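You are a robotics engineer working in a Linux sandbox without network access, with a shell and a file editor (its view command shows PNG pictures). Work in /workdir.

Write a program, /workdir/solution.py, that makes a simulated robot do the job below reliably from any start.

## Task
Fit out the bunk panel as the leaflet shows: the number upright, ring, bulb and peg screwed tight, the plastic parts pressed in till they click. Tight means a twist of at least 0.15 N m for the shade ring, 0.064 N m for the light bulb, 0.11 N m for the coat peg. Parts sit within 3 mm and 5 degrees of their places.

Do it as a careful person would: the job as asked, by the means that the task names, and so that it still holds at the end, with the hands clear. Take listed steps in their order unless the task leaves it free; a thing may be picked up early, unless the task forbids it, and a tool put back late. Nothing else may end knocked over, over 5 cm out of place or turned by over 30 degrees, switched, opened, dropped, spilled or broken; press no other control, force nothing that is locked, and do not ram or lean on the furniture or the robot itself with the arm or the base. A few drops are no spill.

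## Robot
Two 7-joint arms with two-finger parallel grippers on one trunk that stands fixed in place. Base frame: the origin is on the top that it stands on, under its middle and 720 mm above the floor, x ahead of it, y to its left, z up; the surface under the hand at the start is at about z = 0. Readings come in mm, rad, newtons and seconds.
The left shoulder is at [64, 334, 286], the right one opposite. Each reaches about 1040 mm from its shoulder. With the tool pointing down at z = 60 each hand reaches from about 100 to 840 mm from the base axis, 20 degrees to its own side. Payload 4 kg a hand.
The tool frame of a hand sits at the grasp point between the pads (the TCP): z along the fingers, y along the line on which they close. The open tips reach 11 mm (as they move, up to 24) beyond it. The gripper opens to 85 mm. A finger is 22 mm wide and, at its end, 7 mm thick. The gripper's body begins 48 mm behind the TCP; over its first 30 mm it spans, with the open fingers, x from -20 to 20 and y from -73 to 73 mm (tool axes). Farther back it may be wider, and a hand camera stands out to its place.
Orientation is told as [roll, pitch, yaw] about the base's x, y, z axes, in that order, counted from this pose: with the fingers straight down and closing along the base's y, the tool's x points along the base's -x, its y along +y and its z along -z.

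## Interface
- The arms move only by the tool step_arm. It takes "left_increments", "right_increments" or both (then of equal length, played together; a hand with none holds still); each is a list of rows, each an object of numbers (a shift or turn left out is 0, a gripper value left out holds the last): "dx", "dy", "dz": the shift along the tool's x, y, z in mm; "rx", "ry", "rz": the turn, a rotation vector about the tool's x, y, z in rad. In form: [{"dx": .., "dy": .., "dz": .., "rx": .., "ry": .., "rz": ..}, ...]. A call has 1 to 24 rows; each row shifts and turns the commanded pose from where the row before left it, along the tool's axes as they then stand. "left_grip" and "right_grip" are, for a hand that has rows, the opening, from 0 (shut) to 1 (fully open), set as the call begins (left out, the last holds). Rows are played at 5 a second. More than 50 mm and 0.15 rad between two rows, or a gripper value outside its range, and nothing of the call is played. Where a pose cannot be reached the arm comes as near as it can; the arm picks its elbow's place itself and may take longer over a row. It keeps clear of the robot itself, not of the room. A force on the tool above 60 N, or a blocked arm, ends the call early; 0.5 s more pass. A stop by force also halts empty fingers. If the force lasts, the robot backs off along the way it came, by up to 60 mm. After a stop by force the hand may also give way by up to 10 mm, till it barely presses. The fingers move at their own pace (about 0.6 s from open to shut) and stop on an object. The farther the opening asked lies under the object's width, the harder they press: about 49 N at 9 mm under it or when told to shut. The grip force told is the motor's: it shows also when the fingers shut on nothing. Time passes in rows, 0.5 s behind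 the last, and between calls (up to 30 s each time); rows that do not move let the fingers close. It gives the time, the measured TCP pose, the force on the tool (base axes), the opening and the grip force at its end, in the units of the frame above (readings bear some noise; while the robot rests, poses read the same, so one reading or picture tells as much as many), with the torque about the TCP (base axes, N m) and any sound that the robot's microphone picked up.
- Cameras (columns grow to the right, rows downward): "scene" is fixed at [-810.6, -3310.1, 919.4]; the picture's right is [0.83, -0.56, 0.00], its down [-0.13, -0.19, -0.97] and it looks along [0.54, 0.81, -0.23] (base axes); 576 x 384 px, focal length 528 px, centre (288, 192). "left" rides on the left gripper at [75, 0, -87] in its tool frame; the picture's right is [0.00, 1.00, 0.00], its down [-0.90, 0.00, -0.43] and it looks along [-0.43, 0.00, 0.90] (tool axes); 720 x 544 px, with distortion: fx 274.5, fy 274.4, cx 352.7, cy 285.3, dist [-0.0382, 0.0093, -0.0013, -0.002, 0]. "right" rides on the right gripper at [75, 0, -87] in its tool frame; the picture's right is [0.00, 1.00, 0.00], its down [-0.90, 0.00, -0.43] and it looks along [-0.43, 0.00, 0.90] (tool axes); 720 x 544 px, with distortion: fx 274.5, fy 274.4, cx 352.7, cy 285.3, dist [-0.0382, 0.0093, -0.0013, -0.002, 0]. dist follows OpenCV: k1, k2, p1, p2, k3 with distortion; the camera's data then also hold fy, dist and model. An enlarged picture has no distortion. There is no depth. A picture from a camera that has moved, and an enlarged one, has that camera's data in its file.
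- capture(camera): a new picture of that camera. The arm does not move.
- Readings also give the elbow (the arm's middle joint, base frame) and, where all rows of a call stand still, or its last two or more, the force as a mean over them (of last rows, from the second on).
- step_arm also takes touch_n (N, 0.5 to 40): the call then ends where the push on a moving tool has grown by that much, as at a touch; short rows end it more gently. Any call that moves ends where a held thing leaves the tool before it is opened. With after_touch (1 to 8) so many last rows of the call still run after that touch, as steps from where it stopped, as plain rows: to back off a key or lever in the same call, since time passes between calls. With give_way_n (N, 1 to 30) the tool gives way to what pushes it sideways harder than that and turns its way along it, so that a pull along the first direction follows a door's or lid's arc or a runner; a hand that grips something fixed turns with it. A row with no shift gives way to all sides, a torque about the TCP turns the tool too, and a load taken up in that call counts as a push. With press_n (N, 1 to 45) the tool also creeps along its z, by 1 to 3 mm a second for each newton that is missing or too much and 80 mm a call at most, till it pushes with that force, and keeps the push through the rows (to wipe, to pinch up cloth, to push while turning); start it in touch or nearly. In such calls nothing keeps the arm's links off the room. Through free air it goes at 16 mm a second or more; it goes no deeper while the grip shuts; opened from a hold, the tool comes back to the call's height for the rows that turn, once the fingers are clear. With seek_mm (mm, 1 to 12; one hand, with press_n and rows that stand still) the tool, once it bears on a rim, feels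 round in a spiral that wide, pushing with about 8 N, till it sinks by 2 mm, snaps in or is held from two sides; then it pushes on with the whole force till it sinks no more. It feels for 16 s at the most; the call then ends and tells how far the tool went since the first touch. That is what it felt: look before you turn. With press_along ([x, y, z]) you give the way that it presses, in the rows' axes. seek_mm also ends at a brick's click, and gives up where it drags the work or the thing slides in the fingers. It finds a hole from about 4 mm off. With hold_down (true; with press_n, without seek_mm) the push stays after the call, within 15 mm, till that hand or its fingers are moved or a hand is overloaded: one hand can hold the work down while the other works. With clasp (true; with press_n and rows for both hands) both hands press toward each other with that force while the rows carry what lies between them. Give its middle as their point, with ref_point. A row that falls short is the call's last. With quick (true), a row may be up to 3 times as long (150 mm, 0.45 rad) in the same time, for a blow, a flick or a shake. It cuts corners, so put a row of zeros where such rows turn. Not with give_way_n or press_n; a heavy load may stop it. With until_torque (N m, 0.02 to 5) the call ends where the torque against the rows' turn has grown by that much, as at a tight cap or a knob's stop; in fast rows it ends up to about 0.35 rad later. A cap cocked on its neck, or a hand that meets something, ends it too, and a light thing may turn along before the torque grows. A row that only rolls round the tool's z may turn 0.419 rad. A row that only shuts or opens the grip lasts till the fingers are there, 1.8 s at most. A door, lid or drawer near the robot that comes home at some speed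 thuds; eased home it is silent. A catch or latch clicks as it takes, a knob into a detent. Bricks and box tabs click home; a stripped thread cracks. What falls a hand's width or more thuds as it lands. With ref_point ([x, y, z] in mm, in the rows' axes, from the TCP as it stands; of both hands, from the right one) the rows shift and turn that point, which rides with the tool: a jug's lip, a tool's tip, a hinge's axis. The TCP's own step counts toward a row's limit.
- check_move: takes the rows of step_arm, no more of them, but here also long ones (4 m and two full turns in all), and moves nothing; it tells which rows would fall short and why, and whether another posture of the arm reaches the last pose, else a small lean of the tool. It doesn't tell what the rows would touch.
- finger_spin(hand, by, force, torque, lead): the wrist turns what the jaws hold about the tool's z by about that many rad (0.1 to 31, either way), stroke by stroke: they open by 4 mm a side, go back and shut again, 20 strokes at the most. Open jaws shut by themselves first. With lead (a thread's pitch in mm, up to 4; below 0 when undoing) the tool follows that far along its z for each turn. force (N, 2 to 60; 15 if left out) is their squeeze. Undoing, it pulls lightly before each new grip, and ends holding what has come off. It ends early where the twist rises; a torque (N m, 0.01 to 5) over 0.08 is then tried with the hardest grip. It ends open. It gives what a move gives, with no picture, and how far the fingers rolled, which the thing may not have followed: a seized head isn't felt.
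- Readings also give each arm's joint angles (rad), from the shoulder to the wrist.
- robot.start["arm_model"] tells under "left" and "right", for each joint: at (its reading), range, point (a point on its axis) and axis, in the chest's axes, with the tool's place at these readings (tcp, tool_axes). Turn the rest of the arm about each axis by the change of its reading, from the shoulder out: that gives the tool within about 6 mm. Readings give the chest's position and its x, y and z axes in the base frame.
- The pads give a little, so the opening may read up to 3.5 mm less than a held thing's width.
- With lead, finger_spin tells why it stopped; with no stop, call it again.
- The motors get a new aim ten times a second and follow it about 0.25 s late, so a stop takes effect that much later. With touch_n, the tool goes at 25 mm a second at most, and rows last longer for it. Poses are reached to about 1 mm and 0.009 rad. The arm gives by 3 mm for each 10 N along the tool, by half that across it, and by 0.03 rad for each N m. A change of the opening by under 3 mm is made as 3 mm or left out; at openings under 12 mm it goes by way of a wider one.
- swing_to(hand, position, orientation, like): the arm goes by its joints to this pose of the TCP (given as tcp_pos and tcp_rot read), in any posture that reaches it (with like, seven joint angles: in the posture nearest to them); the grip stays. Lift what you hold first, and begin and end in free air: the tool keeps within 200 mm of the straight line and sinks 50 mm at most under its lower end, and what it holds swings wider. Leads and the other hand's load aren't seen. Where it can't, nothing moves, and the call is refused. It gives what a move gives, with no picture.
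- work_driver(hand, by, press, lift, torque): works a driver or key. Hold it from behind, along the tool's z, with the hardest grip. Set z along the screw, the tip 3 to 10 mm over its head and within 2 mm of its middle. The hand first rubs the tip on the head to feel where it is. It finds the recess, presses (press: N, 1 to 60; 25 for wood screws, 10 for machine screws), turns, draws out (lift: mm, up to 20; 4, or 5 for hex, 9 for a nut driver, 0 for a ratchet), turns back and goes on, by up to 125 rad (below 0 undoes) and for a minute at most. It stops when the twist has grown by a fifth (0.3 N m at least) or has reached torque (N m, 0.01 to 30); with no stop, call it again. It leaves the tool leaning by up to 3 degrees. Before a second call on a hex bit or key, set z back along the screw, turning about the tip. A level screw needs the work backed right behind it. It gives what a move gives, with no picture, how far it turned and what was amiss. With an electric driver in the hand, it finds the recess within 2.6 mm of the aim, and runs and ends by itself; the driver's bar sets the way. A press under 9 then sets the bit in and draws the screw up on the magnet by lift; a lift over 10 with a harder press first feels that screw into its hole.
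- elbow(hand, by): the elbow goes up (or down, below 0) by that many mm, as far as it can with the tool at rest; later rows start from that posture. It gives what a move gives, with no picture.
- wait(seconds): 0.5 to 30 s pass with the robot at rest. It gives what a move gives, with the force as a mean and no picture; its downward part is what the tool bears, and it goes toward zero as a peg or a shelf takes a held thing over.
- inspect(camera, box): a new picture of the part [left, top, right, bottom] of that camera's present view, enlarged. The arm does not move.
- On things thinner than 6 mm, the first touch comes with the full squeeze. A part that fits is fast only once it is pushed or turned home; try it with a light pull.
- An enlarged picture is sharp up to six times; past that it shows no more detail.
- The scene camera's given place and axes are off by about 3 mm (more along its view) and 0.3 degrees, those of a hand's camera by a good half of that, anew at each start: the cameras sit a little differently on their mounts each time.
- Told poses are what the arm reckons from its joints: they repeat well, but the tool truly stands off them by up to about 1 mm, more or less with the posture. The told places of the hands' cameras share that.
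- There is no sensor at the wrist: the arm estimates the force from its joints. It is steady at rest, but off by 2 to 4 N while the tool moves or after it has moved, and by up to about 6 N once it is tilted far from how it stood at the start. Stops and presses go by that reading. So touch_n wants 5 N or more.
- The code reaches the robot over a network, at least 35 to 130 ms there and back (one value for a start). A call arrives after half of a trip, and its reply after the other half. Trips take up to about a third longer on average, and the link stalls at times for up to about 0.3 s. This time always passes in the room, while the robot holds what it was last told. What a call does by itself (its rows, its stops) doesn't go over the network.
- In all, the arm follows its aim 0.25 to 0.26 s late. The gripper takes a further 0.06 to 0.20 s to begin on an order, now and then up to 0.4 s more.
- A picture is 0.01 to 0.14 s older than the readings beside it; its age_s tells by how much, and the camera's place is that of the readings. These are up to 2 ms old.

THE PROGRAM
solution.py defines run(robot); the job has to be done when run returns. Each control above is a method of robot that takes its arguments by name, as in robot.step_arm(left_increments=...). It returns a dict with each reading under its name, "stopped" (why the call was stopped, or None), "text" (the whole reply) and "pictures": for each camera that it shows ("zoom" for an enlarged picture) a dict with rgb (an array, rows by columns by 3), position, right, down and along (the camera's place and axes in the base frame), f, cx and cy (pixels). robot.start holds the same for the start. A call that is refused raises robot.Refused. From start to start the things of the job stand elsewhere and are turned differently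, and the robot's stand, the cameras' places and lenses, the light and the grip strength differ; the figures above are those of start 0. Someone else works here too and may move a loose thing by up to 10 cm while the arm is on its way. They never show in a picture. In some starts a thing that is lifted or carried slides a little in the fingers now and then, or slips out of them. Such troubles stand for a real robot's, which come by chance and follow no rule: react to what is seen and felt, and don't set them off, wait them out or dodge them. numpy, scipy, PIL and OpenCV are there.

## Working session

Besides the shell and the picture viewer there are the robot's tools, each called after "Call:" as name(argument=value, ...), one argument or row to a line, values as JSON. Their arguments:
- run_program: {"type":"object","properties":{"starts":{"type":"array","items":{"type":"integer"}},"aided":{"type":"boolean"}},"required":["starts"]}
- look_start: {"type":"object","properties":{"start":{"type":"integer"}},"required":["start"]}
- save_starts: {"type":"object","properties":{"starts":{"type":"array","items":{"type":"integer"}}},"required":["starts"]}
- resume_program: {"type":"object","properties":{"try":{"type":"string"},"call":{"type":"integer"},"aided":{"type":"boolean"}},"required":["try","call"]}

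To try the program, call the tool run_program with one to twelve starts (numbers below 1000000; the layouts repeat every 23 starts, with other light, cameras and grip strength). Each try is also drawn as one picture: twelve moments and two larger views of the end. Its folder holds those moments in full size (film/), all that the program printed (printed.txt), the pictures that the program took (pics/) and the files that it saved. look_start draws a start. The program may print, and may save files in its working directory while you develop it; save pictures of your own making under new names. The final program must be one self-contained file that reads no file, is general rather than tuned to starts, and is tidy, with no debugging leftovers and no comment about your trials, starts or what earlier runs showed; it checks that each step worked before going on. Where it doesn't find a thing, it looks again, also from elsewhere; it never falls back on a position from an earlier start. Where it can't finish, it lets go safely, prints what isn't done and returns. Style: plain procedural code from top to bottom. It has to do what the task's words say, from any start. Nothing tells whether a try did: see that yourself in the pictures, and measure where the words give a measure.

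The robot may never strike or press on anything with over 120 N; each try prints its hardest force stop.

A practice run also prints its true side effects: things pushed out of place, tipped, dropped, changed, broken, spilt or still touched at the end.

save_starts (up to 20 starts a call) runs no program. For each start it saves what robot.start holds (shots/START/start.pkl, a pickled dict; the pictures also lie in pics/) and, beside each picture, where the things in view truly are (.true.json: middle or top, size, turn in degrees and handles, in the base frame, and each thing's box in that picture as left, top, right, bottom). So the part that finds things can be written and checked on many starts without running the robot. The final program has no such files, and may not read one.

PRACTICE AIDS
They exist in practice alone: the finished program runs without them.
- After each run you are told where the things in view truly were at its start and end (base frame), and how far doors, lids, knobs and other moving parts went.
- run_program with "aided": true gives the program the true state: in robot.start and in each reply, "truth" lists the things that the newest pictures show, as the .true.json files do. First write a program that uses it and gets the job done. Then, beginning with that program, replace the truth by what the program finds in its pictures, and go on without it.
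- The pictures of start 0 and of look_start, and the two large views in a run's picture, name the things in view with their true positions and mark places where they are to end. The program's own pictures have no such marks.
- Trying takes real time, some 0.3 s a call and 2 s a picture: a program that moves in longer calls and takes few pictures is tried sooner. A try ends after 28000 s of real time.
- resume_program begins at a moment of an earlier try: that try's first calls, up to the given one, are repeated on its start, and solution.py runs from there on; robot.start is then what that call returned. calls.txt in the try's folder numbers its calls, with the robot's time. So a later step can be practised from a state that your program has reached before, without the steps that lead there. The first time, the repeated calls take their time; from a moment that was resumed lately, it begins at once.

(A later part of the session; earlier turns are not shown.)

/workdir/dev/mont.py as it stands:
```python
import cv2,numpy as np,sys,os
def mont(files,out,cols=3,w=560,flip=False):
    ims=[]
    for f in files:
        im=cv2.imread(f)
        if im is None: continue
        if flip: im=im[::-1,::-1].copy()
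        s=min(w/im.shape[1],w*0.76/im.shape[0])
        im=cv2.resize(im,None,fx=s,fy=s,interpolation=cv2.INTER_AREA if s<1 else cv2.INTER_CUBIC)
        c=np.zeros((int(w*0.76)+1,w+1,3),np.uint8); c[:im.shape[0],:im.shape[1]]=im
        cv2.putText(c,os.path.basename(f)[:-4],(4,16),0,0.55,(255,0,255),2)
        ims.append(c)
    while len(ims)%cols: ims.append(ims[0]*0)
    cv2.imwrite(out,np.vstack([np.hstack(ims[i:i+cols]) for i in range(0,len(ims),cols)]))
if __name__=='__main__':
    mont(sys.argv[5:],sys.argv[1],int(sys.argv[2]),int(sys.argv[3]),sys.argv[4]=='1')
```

Call:
run_program(
  starts=[25,27,29,30,33,35,36,38,41,42,44,45],
)

```text
start 25: the program ran to its end; ended at 41 s after 16 calls; force stops 0; side effects: none; picture: runs/008_start25/film.png
truly, at the start (base frame, mm): bunk panel middle [241.0, 107.0, 18.0], turned -21.0 degrees; lamp shade middle [380.0, -414.0, 7.0], turned 113.0 degrees; shelf bracket middle [213.0, 517.0, 40.0], turned -86.0 degrees; shelf bracket middle [218.0, 437.0, 40.0], turned -86.0 degrees; phone ledge middle [307.0, 453.0, 38.0], turned -86.0 degrees; lamp holder middle [172.0, -400.0, 24.0], turned -68.0 degrees; shade ring middle [321.0, 650.0, 11.0], turned -2.0 degrees; light bulb middle [266.0, -146.0, 18.0], turned -68.0 degrees; module frame middle [119.0, -127.0, 9.0], turned -62.0 degrees; touch switch module middle [354.0, -181.0, 12.0], turned -179.0 degrees; wide port module middle [509.0, -77.0, 12.0], turned 31.0 degrees; slim port module middle [527.0, -232.0, 12.0], turned -63.0 degrees; cover plate middle [245.0, -270.0, 6.0], turned 87.0 degrees; bed number tile middle [34.0, -236.0, 12.0], turned -91.0 degrees; coat peg middle [43.0, 420.0, 14.0], turned 78.0 degrees; leaflet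 middle [562.0, 179.0, 133.0], turned -86.0 degrees
truly, at the end (base frame, mm): bunk panel middle [241.0, 107.0, 18.0], turned -21.0 degrees; lamp shade middle [380.0, -414.0, 7.0], turned 113.0 degrees; shelf bracket middle [213.0, 517.0, 40.0], turned -86.0 degrees; shelf bracket middle [218.0, 437.0, 40.0], turned -86.0 degrees; phone ledge middle [307.0, 453.0, 38.0], turned -86.0 degrees; lamp holder middle [172.0, -400.0, 24.0], turned -68.0 degrees; shade ring middle [321.0, 650.0, 11.0], turned -2.0 degrees; light bulb middle [266.0, -146.0, 18.0], turned -68.0 degrees; module frame middle [119.0, -127.0, 9.0], turned -62.0 degrees; touch switch module middle [354.0, -181.0, 12.0], turned -179.0 degrees; wide port module middle [509.0, -77.0, 12.0], turned 31.0 degrees; slim port module middle [527.0, -232.0, 12.0], turned -63.0 degrees; cover plate middle [245.0, -270.0, 6.0], turned 87.0 degrees; bed number tile middle [34.0, -236.0, 12.0], turned -91.0 degrees; coat peg middle [43.0, 420.0, 14.0], turned 78.0 degrees; slotted block middle [257.0, 450.0, 9.0], turned -86.0 degrees

start 27: the program ran to its end; ended at 41 s after 16 calls; force stops 0; side effects: none; picture: runs/008_start27/film.png
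truly, at the start (base frame, mm): bunk panel middle [273.0, 123.0, 18.0], turned -2.0 degrees; lamp shade middle [533.0, -315.0, 7.0], turned 118.0 degrees; shelf bracket middle [334.0, 472.0, 40.0], turned -106.0 degrees; shelf bracket middle [313.0, 395.0, 40.0], turned -106.0 degrees; phone ledge middle [402.0, 380.0, 38.0], turned -106.0 degrees; lamp holder middle [313.0, -401.0, 24.0], turned -81.0 degrees; shade ring middle [61.0, 493.0, 11.0], turned -168.0 degrees; light bulb middle [291.0, -35.0, 18.0], turned 148.0 degrees; module frame middle [200.0, -172.0, 9.0], turned -131.0 degrees; touch switch module middle [205.0, -35.0, 12.0], turned -2.0 degrees; wide port module middle [446.0, -250.0, 12.0], turned 3.0 degrees; slim port module middle [440.0, -103.0, 12.0], turned 6.0 degrees; cover plate middle [195.0, -338.0, 6.0], turned -49.0 degrees; bed number tile middle [298.0, -189.0, 12.0], turned 177.0 degrees; leaflet middle [608.0, 132.0, 133.0], turned -92.0 degrees; bulb stand middle [375.0, -107.0, 11.0], turned -90.0 degrees
truly, at the end (base frame, mm): bunk panel middle [273.0, 123.0, 18.0], turned -2.0 degrees; lamp shade middle [533.0, -315.0, 7.0], turned 118.0 degrees; shelf bracket middle [334.0, 472.0, 40.0], turned -106.0 degrees; shelf bracket middle [313.0, 395.0, 40.0], turned -106.0 degrees; phone ledge middle [402.0, 380.0, 38.0], turned -106.0 degrees; lamp holder middle [313.0, -401.0, 24.0], turned -81.0 degrees; shade ring middle [61.0, 493.0, 11.0], turned -168.0 degrees; light bulb middle [291.0, -35.0, 18.0], turned 148.0 degrees; module frame middle [200.0, -172.0, 9.0], turned -131.0 degrees; touch switch module middle [205.0, -35.0, 12.0], turned -2.0 degrees; wide port module middle [446.0, -250.0, 12.0], turned 3.0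 degrees; slim port module middle [440.0, -103.0, 12.0], turned 6.0 degrees; cover plate middle [195.0, -338.0, 6.0], turned -49.0 degrees; bed number tile middle [298.0, -189.0, 12.0], turned 177.0 degrees; slotted block middle [354.0, 394.0, 9.0], turned -106.0 degrees

start 29: the program ran to its end; ended at 46 s after 16 calls; force stops 0; side effects: none; picture: runs/008_start29/film.png
truly, at the start (base frame, mm): bunk panel middle [295.0, -100.0, 18.0], turned -90.0 degrees; lamp shade middle [406.0, -507.0, 7.0], turned -126.0 degrees; shelf bracket middle [209.0, 280.0, 40.0], turned -95.0 degrees; shelf bracket middle [202.0, 200.0, 40.0], turned -95.0 degrees; phone ledge middle [292.0, 202.0, 38.0], turned -95.0 degrees; lamp holder middle [441.0, -190.0, 24.0], turned 7.0 degrees; shade ring middle [146.0, 373.0, 11.0], turned -109.0 degrees; light bulb middle [499.0, -368.0, 18.0], turned 75.0 degrees; touch switch module middle [198.0, -305.0, 12.0], turned 164.0 degrees; wide port module middle [263.0, -305.0, 15.0], turned -63.0 degrees; slim port module middle [388.0, -406.0, 12.0], turned -96.0 degrees; cover plate middle [211.0, -504.0, 6.0], turned -126.0 degrees; bed number tile middle [59.0, -167.0, 12.0], turned -92.0 degrees; coat peg middle [407.0, 394.0, 14.0], turned -165.0 degrees; leaflet middle [581.0, -23.0, 133.0], turned -91.0 degrees; bulb stand middle [375.0, -307.0, 11.0], turned -90.0 degrees
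truly, at the end (base frame, mm): bunk panel middle [295.0, -100.0, 18.0], turned -90.0 degrees; lamp shade middle [406.0, -507.0, 7.0], turned -126.0 degrees; shelf bracket middle [209.0, 280.0, 40.0], turned -95.0 degrees; shelf bracket middle [202.0, 200.0, 40.0], turned -95.0 degrees; phone ledge middle [292.0, 202.0, 38.0], turned -95.0 degrees; lamp holder middle [441.0, -190.0, 24.0], turned 7.0 degrees; shade ring middle [146.0, 373.0, 11.0], turned -109.0 degrees; light bulb middle [499.0, -368.0, 18.0], turned 75.0 degrees; module frame middle [95.0, -481.0, 9.0], turned 80.0 degrees; touch switch module middle [198.0, -305.0, 12.0], turned 164.0 degrees; wide port module middle [263.0, -305.0, 15.0], turned -63.0 degrees; slim port module middle [388.0, -406.0, 12.0], turned -96.0 degrees; cover plate middle [211.0, -504.0, 6.0], turned -126.0 degrees; bed number tile middle [59.0, -167.0, 12.0], turned -92.0 degrees; coat peg middle [407.0, 394.0, 14.0], turned -165.0 degrees; bulb stand middle [375.0, -307.0, 11.0], turned -90.0 degrees

start 30: the program ran to its end; ended at 41 s after 16 calls; force stops 0; side effects: none; picture: runs/008_start30/film.png
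truly, at the start (base frame, mm): bunk panel middle [301.0, 207.0, 18.0], turned -92.0 degrees; lamp shade middle [515.0, -152.0, 7.0], turned -146.0 degrees; shelf bracket middle [231.0, 577.0, 40.0], turned -89.0 degrees; shelf bracket middle [233.0, 497.0, 40.0], turned -89.0 degrees; phone ledge middle [323.0, 509.0, 38.0], turned -89.0 degrees; lamp holder middle [426.0, -284.0, 24.0], turned -116.0 degrees; shade ring middle [81.0, 569.0, 11.0], turned 166.0 degrees; light bulb middle [124.0, 118.0, 18.0], turned -13.0 degrees; module frame middle [13.0, -146.0, 9.0], turned -80.0 degrees; touch switch module middle [157.0, 15.0, 12.0], turned -93.0 degrees; slim port module middle [136.0, -236.0, 12.0], turned -120.0 degrees; cover plate middle [268.0, -91.0, 6.0], turned 58.0 degrees; bed number tile middle [265.0, -193.0, 12.0], turned -75.0 degrees; coat peg middle [404.0, 517.0, 14.0], turned -155.0 degrees; bulb stand middle [375.0, -7.0, 11.0], turned -90.0 degrees; slotted block middle [273.0, 508.0, 9.0], turned -89.0 degrees
truly, at the end (base frame, mm): bunk panel middle [301.0, 207.0, 18.0], turned -92.0 degrees; lamp shade middle [515.0, -152.0, 7.0], turned -146.0 degrees; shelf bracket middle [231.0, 577.0, 40.0], turned -89.0 degrees; shelf bracket middle [233.0, 497.0, 40.0], turned -89.0 degrees; phone ledge middle [323.0, 509.0, 38.0], turned -89.0 degrees; lamp holder middle [426.0, -284.0, 24.0], turned -116.0 degrees; shade ring middle [81.0, 569.0, 11.0], turned 166.0 degrees; light bulb middle [124.0, 118.0, 18.0], turned -13.0 degrees; module frame middle [13.0, -146.0, 9.0], turned -80.0 degrees; touch switch module middle [157.0, 15.0, 12.0], turned -93.0 degrees; wide port module middle [84.0, -11.0, 12.0], turned 85.0 degrees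; slim port module middle [136.0, -236.0, 12.0], turned -120.0 degrees; cover plate middle [268.0, -91.0, 6.0], turned 58.0 degrees; bed number tile middle [265.0, -193.0, 12.0], turned -75.0 degrees; coat peg middle [404.0, 517.0, 14.0], turned -155.0 degrees; slotted block middle [273.0, 508.0, 9.0], turned -89.0 degrees

start 33: the program ran to its end; ended at 41 s after 16 calls; force stops 0; side effects: none; picture: runs/008_start33/film.png
truly, at the start (base frame, mm): bunk panel middle [299.0, -185.0, 18.0], turned -91.0 degrees; lamp shade middle [327.0, -636.0, 7.0], turned -134.0 degrees; shelf bracket middle [162.0, 188.0, 40.0], turned -90.0 degrees; shelf bracket middle [161.0, 108.0, 40.0], turned -90.0 degrees; phone ledge middle [252.0, 117.0, 38.0], turned -90.0 degrees; lamp holder middle [55.0, -430.0, 24.0], turned -20.0 degrees; shade ring middle [311.0, 281.0, 11.0], turned 153.0 degrees; light bulb middle [209.0, -387.0, 18.0], turned 114.0 degrees; module frame middle [449.0, -639.0, 9.0], turned -79.0 degrees; touch switch module middle [472.0, -486.0, 12.0], turned -18.0 degrees; wide port module middle [331.0, -485.0, 12.0], turned -170.0 degrees; slim port module middle [152.0, -120.0, 12.0], turned -83.0 degrees; cover plate middle [208.0, -614.0, 6.0], turned -94.0 degrees; coat peg middle [351.0, 63.0, 14.0], turned -6.0 degrees; leaflet middle [573.0, -162.0, 133.0], turned -102.0 degrees; bulb stand middle [375.0, -407.0, 11.0], turned -90.0 degrees
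truly, at the end (base frame, mm): bunk panel middle [299.0, -185.0, 18.0], turned -91.0 degrees; lamp shade middle [327.0, -636.0, 7.0], turned -134.0 degrees; shelf bracket middle [162.0, 188.0, 40.0], turned -90.0 degrees; shelf bracket middle [161.0, 108.0, 40.0], turned -90.0 degrees; phone ledge middle [252.0, 117.0, 38.0], turned -90.0 degrees; lamp holder middle [55.0, -430.0, 24.0], turned -20.0 degrees; shade ring middle [311.0, 281.0, 11.0], turned 153.0 degrees; light bulb middle [209.0, -387.0, 18.0], turned 114.0 degrees; module frame middle [449.0, -639.0, 9.0], turned -79.0 degrees; touch switch module middle [472.0, -486.0, 12.0], turned -18.0 degrees; wide port module middle [331.0, -485.0, 12.0], turned -170.0 degrees; slim port module middle [152.0, -120.0, 12.0], turned -83.0 degrees; cover plate middle [208.0, -614.0, 6.0], turned -94.0 degrees; bed number tile middle [125.0, -593.0, 12.0], turned 19.0 degrees; coat peg middle [351.0, 63.0, 14.0], turned -6.0 degrees; bulb stand middle [375.0, -407.0, 11.0], turned -90.0 degrees

start 35: the program ran to its end; ended at 46 s after 16 calls; force stops 0; side effects: none; picture: runs/008_start35/film.png
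truly, at the start (base frame, mm): bunk panel middle [345.0, -95.0, 18.0], turned -92.0 degrees; lamp shade middle [37.0, -430.0, 7.0], turned -179.0 degrees; shelf bracket middle [247.0, 299.0, 40.0], turned -108.0 degrees; shelf bracket middle [222.0, 223.0, 40.0], turned -108.0 degrees; phone ledge middle [311.0, 205.0, 38.0], turned -108.0 degrees; lamp holder middle [131.0, -198.0, 24.0], turned 50.0 degrees; shade ring middle [405.0, 445.0, 11.0], turned -86.0 degrees; light bulb middle [445.0, -315.0, 18.0], turned 74.0 degrees; module frame middle [280.0, -483.0, 9.0], turned -14.0 degrees; touch switch module middle [325.0, -382.0, 12.0], turned -1.0 degrees; wide port module middle [414.0, -437.0, 12.0], turned 4.0 degrees; slim port module middle [180.0, -39.0, 12.0], turned -3.0 degrees; cover plate middle [239.0, -333.0, 6.0], turned -95.0 degrees; bed number tile middle [327.0, -570.0, 12.0], turned 48.0 degrees; coat peg middle [555.0, 237.0, 14.0], turned -22.0 degrees; bulb stand middle [375.0, -307.0, 11.0], turned -90.0 degrees
truly, at the end (base frame, mm): bunk panel middle [345.0, -95.0, 18.0], turned -92.0 degrees; lamp shade middle [37.0, -430.0, 7.0], turned -179.0 degrees; shelf bracket middle [247.0, 299.0, 40.0], turned -108.0 degrees; shelf bracket middle [222.0, 223.0, 40.0], turned -108.0 degrees; phone ledge middle [311.0, 205.0, 38.0], turned -108.0 degrees; lamp holder middle [131.0, -198.0, 24.0], turned 50.0 degrees; shade ring middle [405.0, 445.0, 11.0], turned -86.0 degrees; light bulb middle [445.0, -315.0, 18.0], turned 74.0 degrees; module frame middle [280.0, -483.0, 9.0], turned -14.0 degrees; touch switch module middle [325.0, -382.0, 12.0], turned -1.0 degrees; wide port module middle [414.0, -437.0, 12.0], turned 4.0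 degrees; slim port module middle [180.0, -39.0, 12.0], turned -3.0 degrees; cover plate middle [239.0, -333.0, 6.0], turned -95.0 degrees; bed number tile middle [327.0, -570.0, 12.0], turned 48.0 degrees; coat peg middle [555.0, 237.0, 14.0], turned -22.0 degrees; bulb stand middle [375.0, -307.0, 11.0], turned -90.0 degrees

start 36: the program ran to its end; ended at 41 s after 16 calls; force stops 0; side effects: none; picture: runs/008_start36/film.png
truly, at the start (base frame, mm): bunk panel middle [317.0, -202.0, 18.0], turned -91.0 degrees; lamp shade middle [225.0, -421.0, 7.0], turned -150.0 degrees; shelf bracket middle [210.0, 189.0, 40.0], turned -121.0 degrees; shelf bracket middle [170.0, 120.0, 40.0], turned -121.0 degrees; phone ledge middle [252.0, 83.0, 38.0], turned -121.0 degrees; lamp holder middle [406.0, -500.0, 24.0], turned 44.0 degrees; shade ring middle [341.0, 300.0, 11.0], turned 80.0 degrees; light bulb middle [394.0, -412.0, 42.0], turned -104.0 degrees; module frame middle [104.0, -447.0, 9.0], turned -164.0 degrees; touch switch module middle [489.0, -562.0, 12.0], turned 5.0 degrees; wide port module middle [95.0, -228.0, 12.0], turned -98.0 degrees; slim port module middle [22.0, -533.0, 12.0], turned 156.0 degrees; cover plate middle [400.0, -689.0, 6.0], turned -171.0 degrees; bed number tile middle [212.0, -677.0, 12.0], turned 176.0 degrees; coat peg middle [412.0, 190.0, 14.0], turned -38.0 degrees; leaflet middle [559.0, -171.0, 133.0], turned -97.0 degrees
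truly, at the end (base frame, mm): bunk panel middle [317.0, -202.0, 18.0], turned -91.0 degrees; lamp shade middle [225.0, -421.0, 7.0], turned -150.0 degrees; shelf bracket middle [210.0, 189.0, 40.0], turned -121.0 degrees; shelf bracket middle [170.0, 120.0, 40.0], turned -121.0 degrees; phone ledge middle [252.0, 83.0, 38.0], turned -121.0 degrees; lamp holder middle [406.0, -500.0, 24.0], turned 44.0 degrees; shade ring middle [341.0, 300.0, 11.0], turned 80.0 degrees; light bulb middle [394.0, -412.0, 42.0], turned -104.0 degrees; module frame middle [104.0, -447.0, 9.0], turned -164.0 degrees; touch switch module middle [489.0, -562.0, 12.0], turned 5.0 degrees; wide port module middle [95.0, -228.0, 12.0], turned -98.0 degrees; slim port module middle [22.0, -533.0, 12.0], turned 156.0 degrees; cover plate middle [400.0, -689.0, 6.0], turned -171.0 degrees; bed number tile middle [212.0, -677.0, 12.0], turned 176.0 degrees; coat peg middle [412.0, 190.0, 14.0], turned -38.0 degrees; bulb stand middle [394.0, -412.0, 11.0], turned -104.0 degrees

start 38: the program ran to its end; ended at 42 s after 16 calls; force stops 0; side effects: none; picture: runs/008_start38/film.png
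truly, at the start (base frame, mm): bunk panel middle [311.0, -87.0, 18.0], turned -92.0 degrees; lamp shade middle [465.0, -436.0, 7.0], turned 156.0 degrees; shelf bracket middle [217.0, 276.0, 40.0], turned -92.0 degrees; shelf bracket middle [214.0, 196.0, 40.0], turned -92.0 degrees; phone ledge middle [305.0, 203.0, 38.0], turned -92.0 degrees; shade ring middle [108.0, 146.0, 11.0], turned -100.0 degrees; module frame middle [213.0, -333.0, 9.0], turned -87.0 degrees; touch switch module middle [152.0, -205.0, 12.0], turned -179.0 degrees; wide port module middle [143.0, -49.0, 12.0], turned -139.0 degrees; slim port module middle [95.0, -143.0, 12.0], turned -171.0 degrees; cover plate middle [326.0, -551.0, 6.0], turned 146.0 degrees; bed number tile middle [479.0, -332.0, 12.0], turned 52.0 degrees; coat peg middle [467.0, 231.0, 14.0], turned 38.0 degrees; leaflet middle [602.0, -74.0, 133.0], turned -95.0 degrees; bulb stand middle [375.0, -307.0, 11.0], turned -90.0 degrees; slotted block middle [255.0, 205.0, 9.0], turned -92.0 degrees
truly, at the end (base frame, mm): bunk panel middle [311.0, -87.0, 18.0], turned -92.0 degrees; lamp shade middle [465.0, -436.0, 7.0], turned 156.0 degrees; shelf bracket middle [217.0, 276.0, 40.0], turned -92.0 degrees; shelf bracket middle [214.0, 196.0, 40.0], turned -92.0 degrees; phone ledge middle [305.0, 203.0, 38.0], turned -92.0 degrees; lamp holder middle [163.0, -569.0, 24.0], turned 108.0 degrees; shade ring middle [108.0, 146.0, 11.0], turned -100.0 degrees; light bulb middle [86.0, -428.0, 18.0], turned 42.0 degrees; module frame middle [213.0, -333.0, 9.0], turned -87.0 degrees; touch switch module middle [152.0, -205.0, 12.0], turned -179.0 degrees; wide port module middle [143.0, -49.0, 12.0], turned -139.0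 degrees; slim port module middle [95.0, -143.0, 12.0], turned -171.0 degrees; cover plate middle [326.0, -551.0, 6.0], turned 146.0 degrees; bed number tile middle [479.0, -332.0, 12.0], turned 52.0 degrees; coat peg middle [467.0, 231.0, 14.0], turned 38.0 degrees; bulb stand middle [375.0, -307.0, 11.0], turned -90.0 degrees

start 41: the program ran to its end; ended at 40 s after 16 calls; force stops 0; side effects: none; picture: runs/008_start41/film.png
truly, at the start (base frame, mm): bunk panel middle [312.0, 216.0, 18.0], turned -90.0 degrees; lamp shade middle [586.0, -71.0, 7.0], turned -166.0 degrees; shelf bracket middle [309.0, 597.0, 40.0], turned -99.0 degrees; shelf bracket middle [296.0, 518.0, 40.0], turned -99.0 degrees; phone ledge middle [386.0, 513.0, 38.0], turned -99.0 degrees; lamp holder middle [378.0, -131.0, 24.0], turned -134.0 degrees; shade ring middle [207.0, 594.0, 11.0], turned -162.0 degrees; light bulb middle [303.0, -25.0, 25.0], turned 3.0 degrees; module frame middle [254.0, -146.0, 9.0], turned 9.0 degrees; touch switch module middle [464.0, -269.0, 12.0], turned 152.0 degrees; wide port module middle [167.0, 131.0, 12.0], turned -41.0 degrees; slim port module middle [395.0, -205.0, 12.0], turned 178.0 degrees; cover plate middle [132.0, -122.0, 6.0], turned 105.0 degrees; bed number tile middle [339.0, -299.0, 12.0], turned -123.0 degrees; slotted block middle [337.0, 521.0, 9.0], turned -99.0 degrees; bulb stand middle [255.0, -13.0, 11.0], turned -110.0 degrees
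truly, at the end (base frame, mm): bunk panel middle [312.0, 216.0, 18.0], turned -90.0 degrees; lamp shade middle [586.0, -71.0, 7.0], turned -166.0 degrees; shelf bracket middle [309.0, 597.0, 40.0], turned -99.0 degrees; shelf bracket middle [296.0, 518.0, 40.0], turned -99.0 degrees; phone ledge middle [386.0, 513.0, 38.0], turned -99.0 degrees; lamp holder middle [378.0, -131.0, 24.0], turned -134.0 degrees; shade ring middle [207.0, 594.0, 11.0], turned -162.0 degrees; light bulb middle [303.0, -25.0, 25.0], turned 3.0 degrees; module frame middle [254.0, -146.0, 9.0], turned 9.0 degrees; touch switch module middle [464.0, -269.0, 12.0], turned 152.0 degrees; wide port module middle [167.0, 131.0, 12.0], turned -41.0 degrees; slim port module middle [395.0, -205.0, 12.0], turned 178.0 degrees; cover plate middle [132.0, -122.0, 6.0], turned 105.0 degrees; bed number tile middle [339.0, -299.0, 12.0], turned -123.0 degrees; slotted block middle [337.0, 521.0, 9.0], turned -99.0 degrees

start 42: the program ran to its end; ended at 47 s after 16 calls; force stops 0; side effects: none; picture: runs/008_start42/film.png
truly, at the start (base frame, mm): bunk panel middle [298.0, 105.0, 18.0], turned -89.0 degrees; lamp shade middle [310.0, -353.0, 7.0], turned -4.0 degrees; shelf bracket middle [234.0, 483.0, 40.0], turned -91.0 degrees; shelf bracket middle [233.0, 403.0, 40.0], turned -91.0 degrees; phone ledge middle [323.0, 412.0, 38.0], turned -91.0 degrees; lamp holder middle [400.0, -197.0, 24.0], turned -89.0 degrees; shade ring middle [432.0, 371.0, 11.0], turned -159.0 degrees; light bulb middle [441.0, -99.0, 17.0], turned 38.0 degrees; module frame middle [67.0, -170.0, 9.0], turned 48.0 degrees; touch switch module middle [551.0, -304.0, 12.0], turned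 104.0 degrees; slim port module middle [470.0, -227.0, 12.0], turned 7.0 degrees; cover plate middle [293.0, -211.0, 6.0], turned -1.0 degrees; bed number tile middle [286.0, -120.0, 12.0], turned -129.0 degrees; coat peg middle [194.0, 597.0, 14.0], turned 11.0 degrees; bulb stand middle [381.0, -115.0, 11.0], turned -76.0 degrees; leaflet middle [602.0, 102.0, 133.0], turned -87.0 degrees
truly, at the end (base frame, mm): bunk panel middle [298.0, 105.0, 18.0], turned -89.0 degrees; lamp shade middle [310.0, -353.0, 7.0], turned -4.0 degrees; shelf bracket middle [234.0, 483.0, 40.0], turned -91.0 degrees; shelf bracket middle [233.0, 403.0, 40.0], turned -91.0 degrees; phone ledge middle [323.0, 412.0, 38.0], turned -91.0 degrees; lamp holder middle [400.0, -197.0, 24.0], turned -89.0 degrees; shade ring middle [432.0, 371.0, 11.0], turned -159.0 degrees; light bulb middle [441.0, -99.0, 17.0], turned 38.0 degrees; module frame middle [67.0, -170.0, 9.0], turned 48.0 degrees; touch switch module middle [551.0, -304.0, 12.0], turned 104.0 degrees; wide port module middle [124.0, 78.0, 12.0], turned 8.0 degrees; slim port module middle [470.0, -227.0, 12.0], turned 7.0 degrees; cover plate middle [293.0, -211.0, 6.0], turned -1.0 degrees; bed number tile middle [286.0, -120.0, 12.0], turned -129.0 degrees; coat peg middle [194.0, 597.0, 14.0], turned 11.0 degrees; slotted block middle [273.0, 413.0, 9.0], turned -91.0 degrees

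start 44: the program ran to its end; ended at 41 s after 16 calls; force stops 0; side effects: none; picture: runs/008_start44/film.png
truly, at the start (base frame, mm): bunk panel middle [303.0, 105.0, 18.0], turned -92.0 degrees; lamp shade middle [336.0, -181.0, 7.0], turned -9.0 degrees; shelf bracket middle [180.0, 404.0, 40.0], turned -98.0 degrees; phone ledge middle [271.0, 401.0, 38.0], turned -98.0 degrees; lamp holder middle [485.0, -197.0, 24.0], turned -164.0 degrees; light bulb middle [420.0, -101.0, 17.0], turned -57.0 degrees; module frame middle [223.0, -182.0, 9.0], turned -89.0 degrees; touch switch module middle [123.0, 71.0, 12.0], turned 57.0 degrees; wide port module middle [144.0, -23.0, 12.0], turned -51.0 degrees; slim port module middle [39.0, -103.0, 12.0], turned 82.0 degrees; cover plate middle [200.0, -357.0, 6.0], turned -30.0 degrees; bed number tile middle [383.0, -269.0, 12.0], turned -163.0 degrees; coat peg middle [303.0, 605.0, 14.0], turned 132.0 degrees; leaflet middle [570.0, 162.0, 133.0], turned -86.0 degrees; bulb stand middle [375.0, -107.0, 11.0], turned -90.0 degrees; slotted block middle [221.0, 408.0, 9.0], turned -98.0 degrees
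truly, at the end (base frame, mm): bunk panel middle [303.0, 105.0, 18.0], turned -92.0 degrees; lamp shade middle [336.0, -181.0, 7.0], turned -9.0 degrees; shelf bracket middle [180.0, 404.0, 40.0], turned -98.0 degrees; phone ledge middle [271.0, 401.0, 38.0], turned -98.0 degrees; lamp holder middle [485.0, -197.0, 24.0], turned -164.0 degrees; light bulb middle [420.0, -101.0, 17.0], turned -57.0 degrees; module frame middle [223.0, -182.0, 9.0], turned -89.0 degrees; touch switch module middle [123.0, 71.0, 12.0], turned 57.0 degrees; wide port module middle [144.0, -23.0, 12.0], turned -51.0 degrees; slim port module middle [39.0, -103.0, 12.0], turned 82.0 degrees; cover plate middle [200.0, -357.0, 6.0], turned -30.0 degrees; bed number tile middle [383.0, -269.0, 12.0], turned -163.0 degrees; coat peg middle [303.0, 605.0, 14.0], turned 132.0 degrees; slotted block middle [221.0, 408.0, 9.0], turned -98.0 degrees

start 45: the program ran to its end; ended at 45 s after 16 calls; force stops 0; side effects: none; picture: runs/008_start45/film.png
truly, at the start (base frame, mm): bunk panel middle [295.0, 100.0, 18.0], turned -90.0 degrees; lamp shade middle [351.0, -218.0, 7.0], turned -176.0 degrees; shelf bracket middle [256.0, 459.0, 40.0], turned -90.0 degrees; shelf bracket middle [255.0, 379.0, 40.0], turned -90.0 degrees; phone ledge middle [345.0, 389.0, 38.0], turned -90.0 degrees; lamp holder middle [423.0, -132.0, 24.0], turned -95.0 degrees; shade ring middle [483.0, 339.0, 11.0], turned -49.0 degrees; light bulb middle [348.0, -113.0, 42.0], turned -55.0 degrees; module frame middle [106.0, -108.0, 9.0], turned -167.0 degrees; touch switch module middle [377.0, -323.0, 12.0], turned 172.0 degrees; wide port module middle [422.0, -251.0, 12.0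], turned 62.0 degrees; cover plate middle [236.0, -294.0, 6.0], turned 10.0 degrees; bed number tile middle [496.0, -255.0, 12.0], turned 126.0 degrees; coat peg middle [101.0, 556.0, 14.0], turned 154.0 degrees; leaflet middle [593.0, 39.0, 133.0], turned -87.0 degrees; bulb stand middle [348.0, -113.0, 11.0], turned -55.0 degrees
truly, at the end (base frame, mm): bunk panel middle [295.0, 100.0, 18.0], turned -90.0 degrees; lamp shade middle [351.0, -218.0, 7.0], turned -176.0 degrees; shelf bracket middle [256.0, 459.0, 40.0], turned -90.0 degrees; shelf bracket middle [255.0, 379.0, 40.0], turned -90.0 degrees; phone ledge middle [345.0, 389.0, 38.0], turned -90.0 degrees; lamp holder middle [423.0, -132.0, 24.0], turned -95.0 degrees; shade ring middle [483.0, 339.0, 11.0], turned -49.0 degrees; light bulb middle [348.0, -113.0, 42.0], turned -55.0 degrees; module frame middle [106.0, -108.0, 9.0], turned -167.0 degrees; touch switch module middle [377.0, -323.0, 12.0], turned 172.0 degrees; wide port module middle [422.0, -251.0, 12.0], turned 62.0 degrees; slim port module middle [109.0, 107.0, 12.0], turned 101.0 degrees; cover plate middle [236.0, -294.0, 6.0], turned 10.0 degrees; bed number tile middle [496.0, -255.0, 12.0], turned 126.0 degrees; coat peg middle [101.0, 556.0, 14.0], turned 154.0 degrees; slotted block middle [295.0, 389.0, 9.0], turned -90.0 degrees
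```

```bash
cd /workdir; ls runs/008_start25/pics; python3 dev/mont.py v/a.png 3 600 0 runs/008_start33/pics/*zoom.png runs/008_start27/pics/*zoom.png
```

```text
000_left.json
000_left.png
000_right.json
000_right.png
000_scene.json
000_scene.png
009_zoom.json
009_zoom.png
011_zoom.json
011_zoom.png
014_zoom.json
014_zoom.png
017_zoom.json
017_zoom.png
019_zoom.json
019_zoom.png
022_zoom.json
022_zoom.png
```

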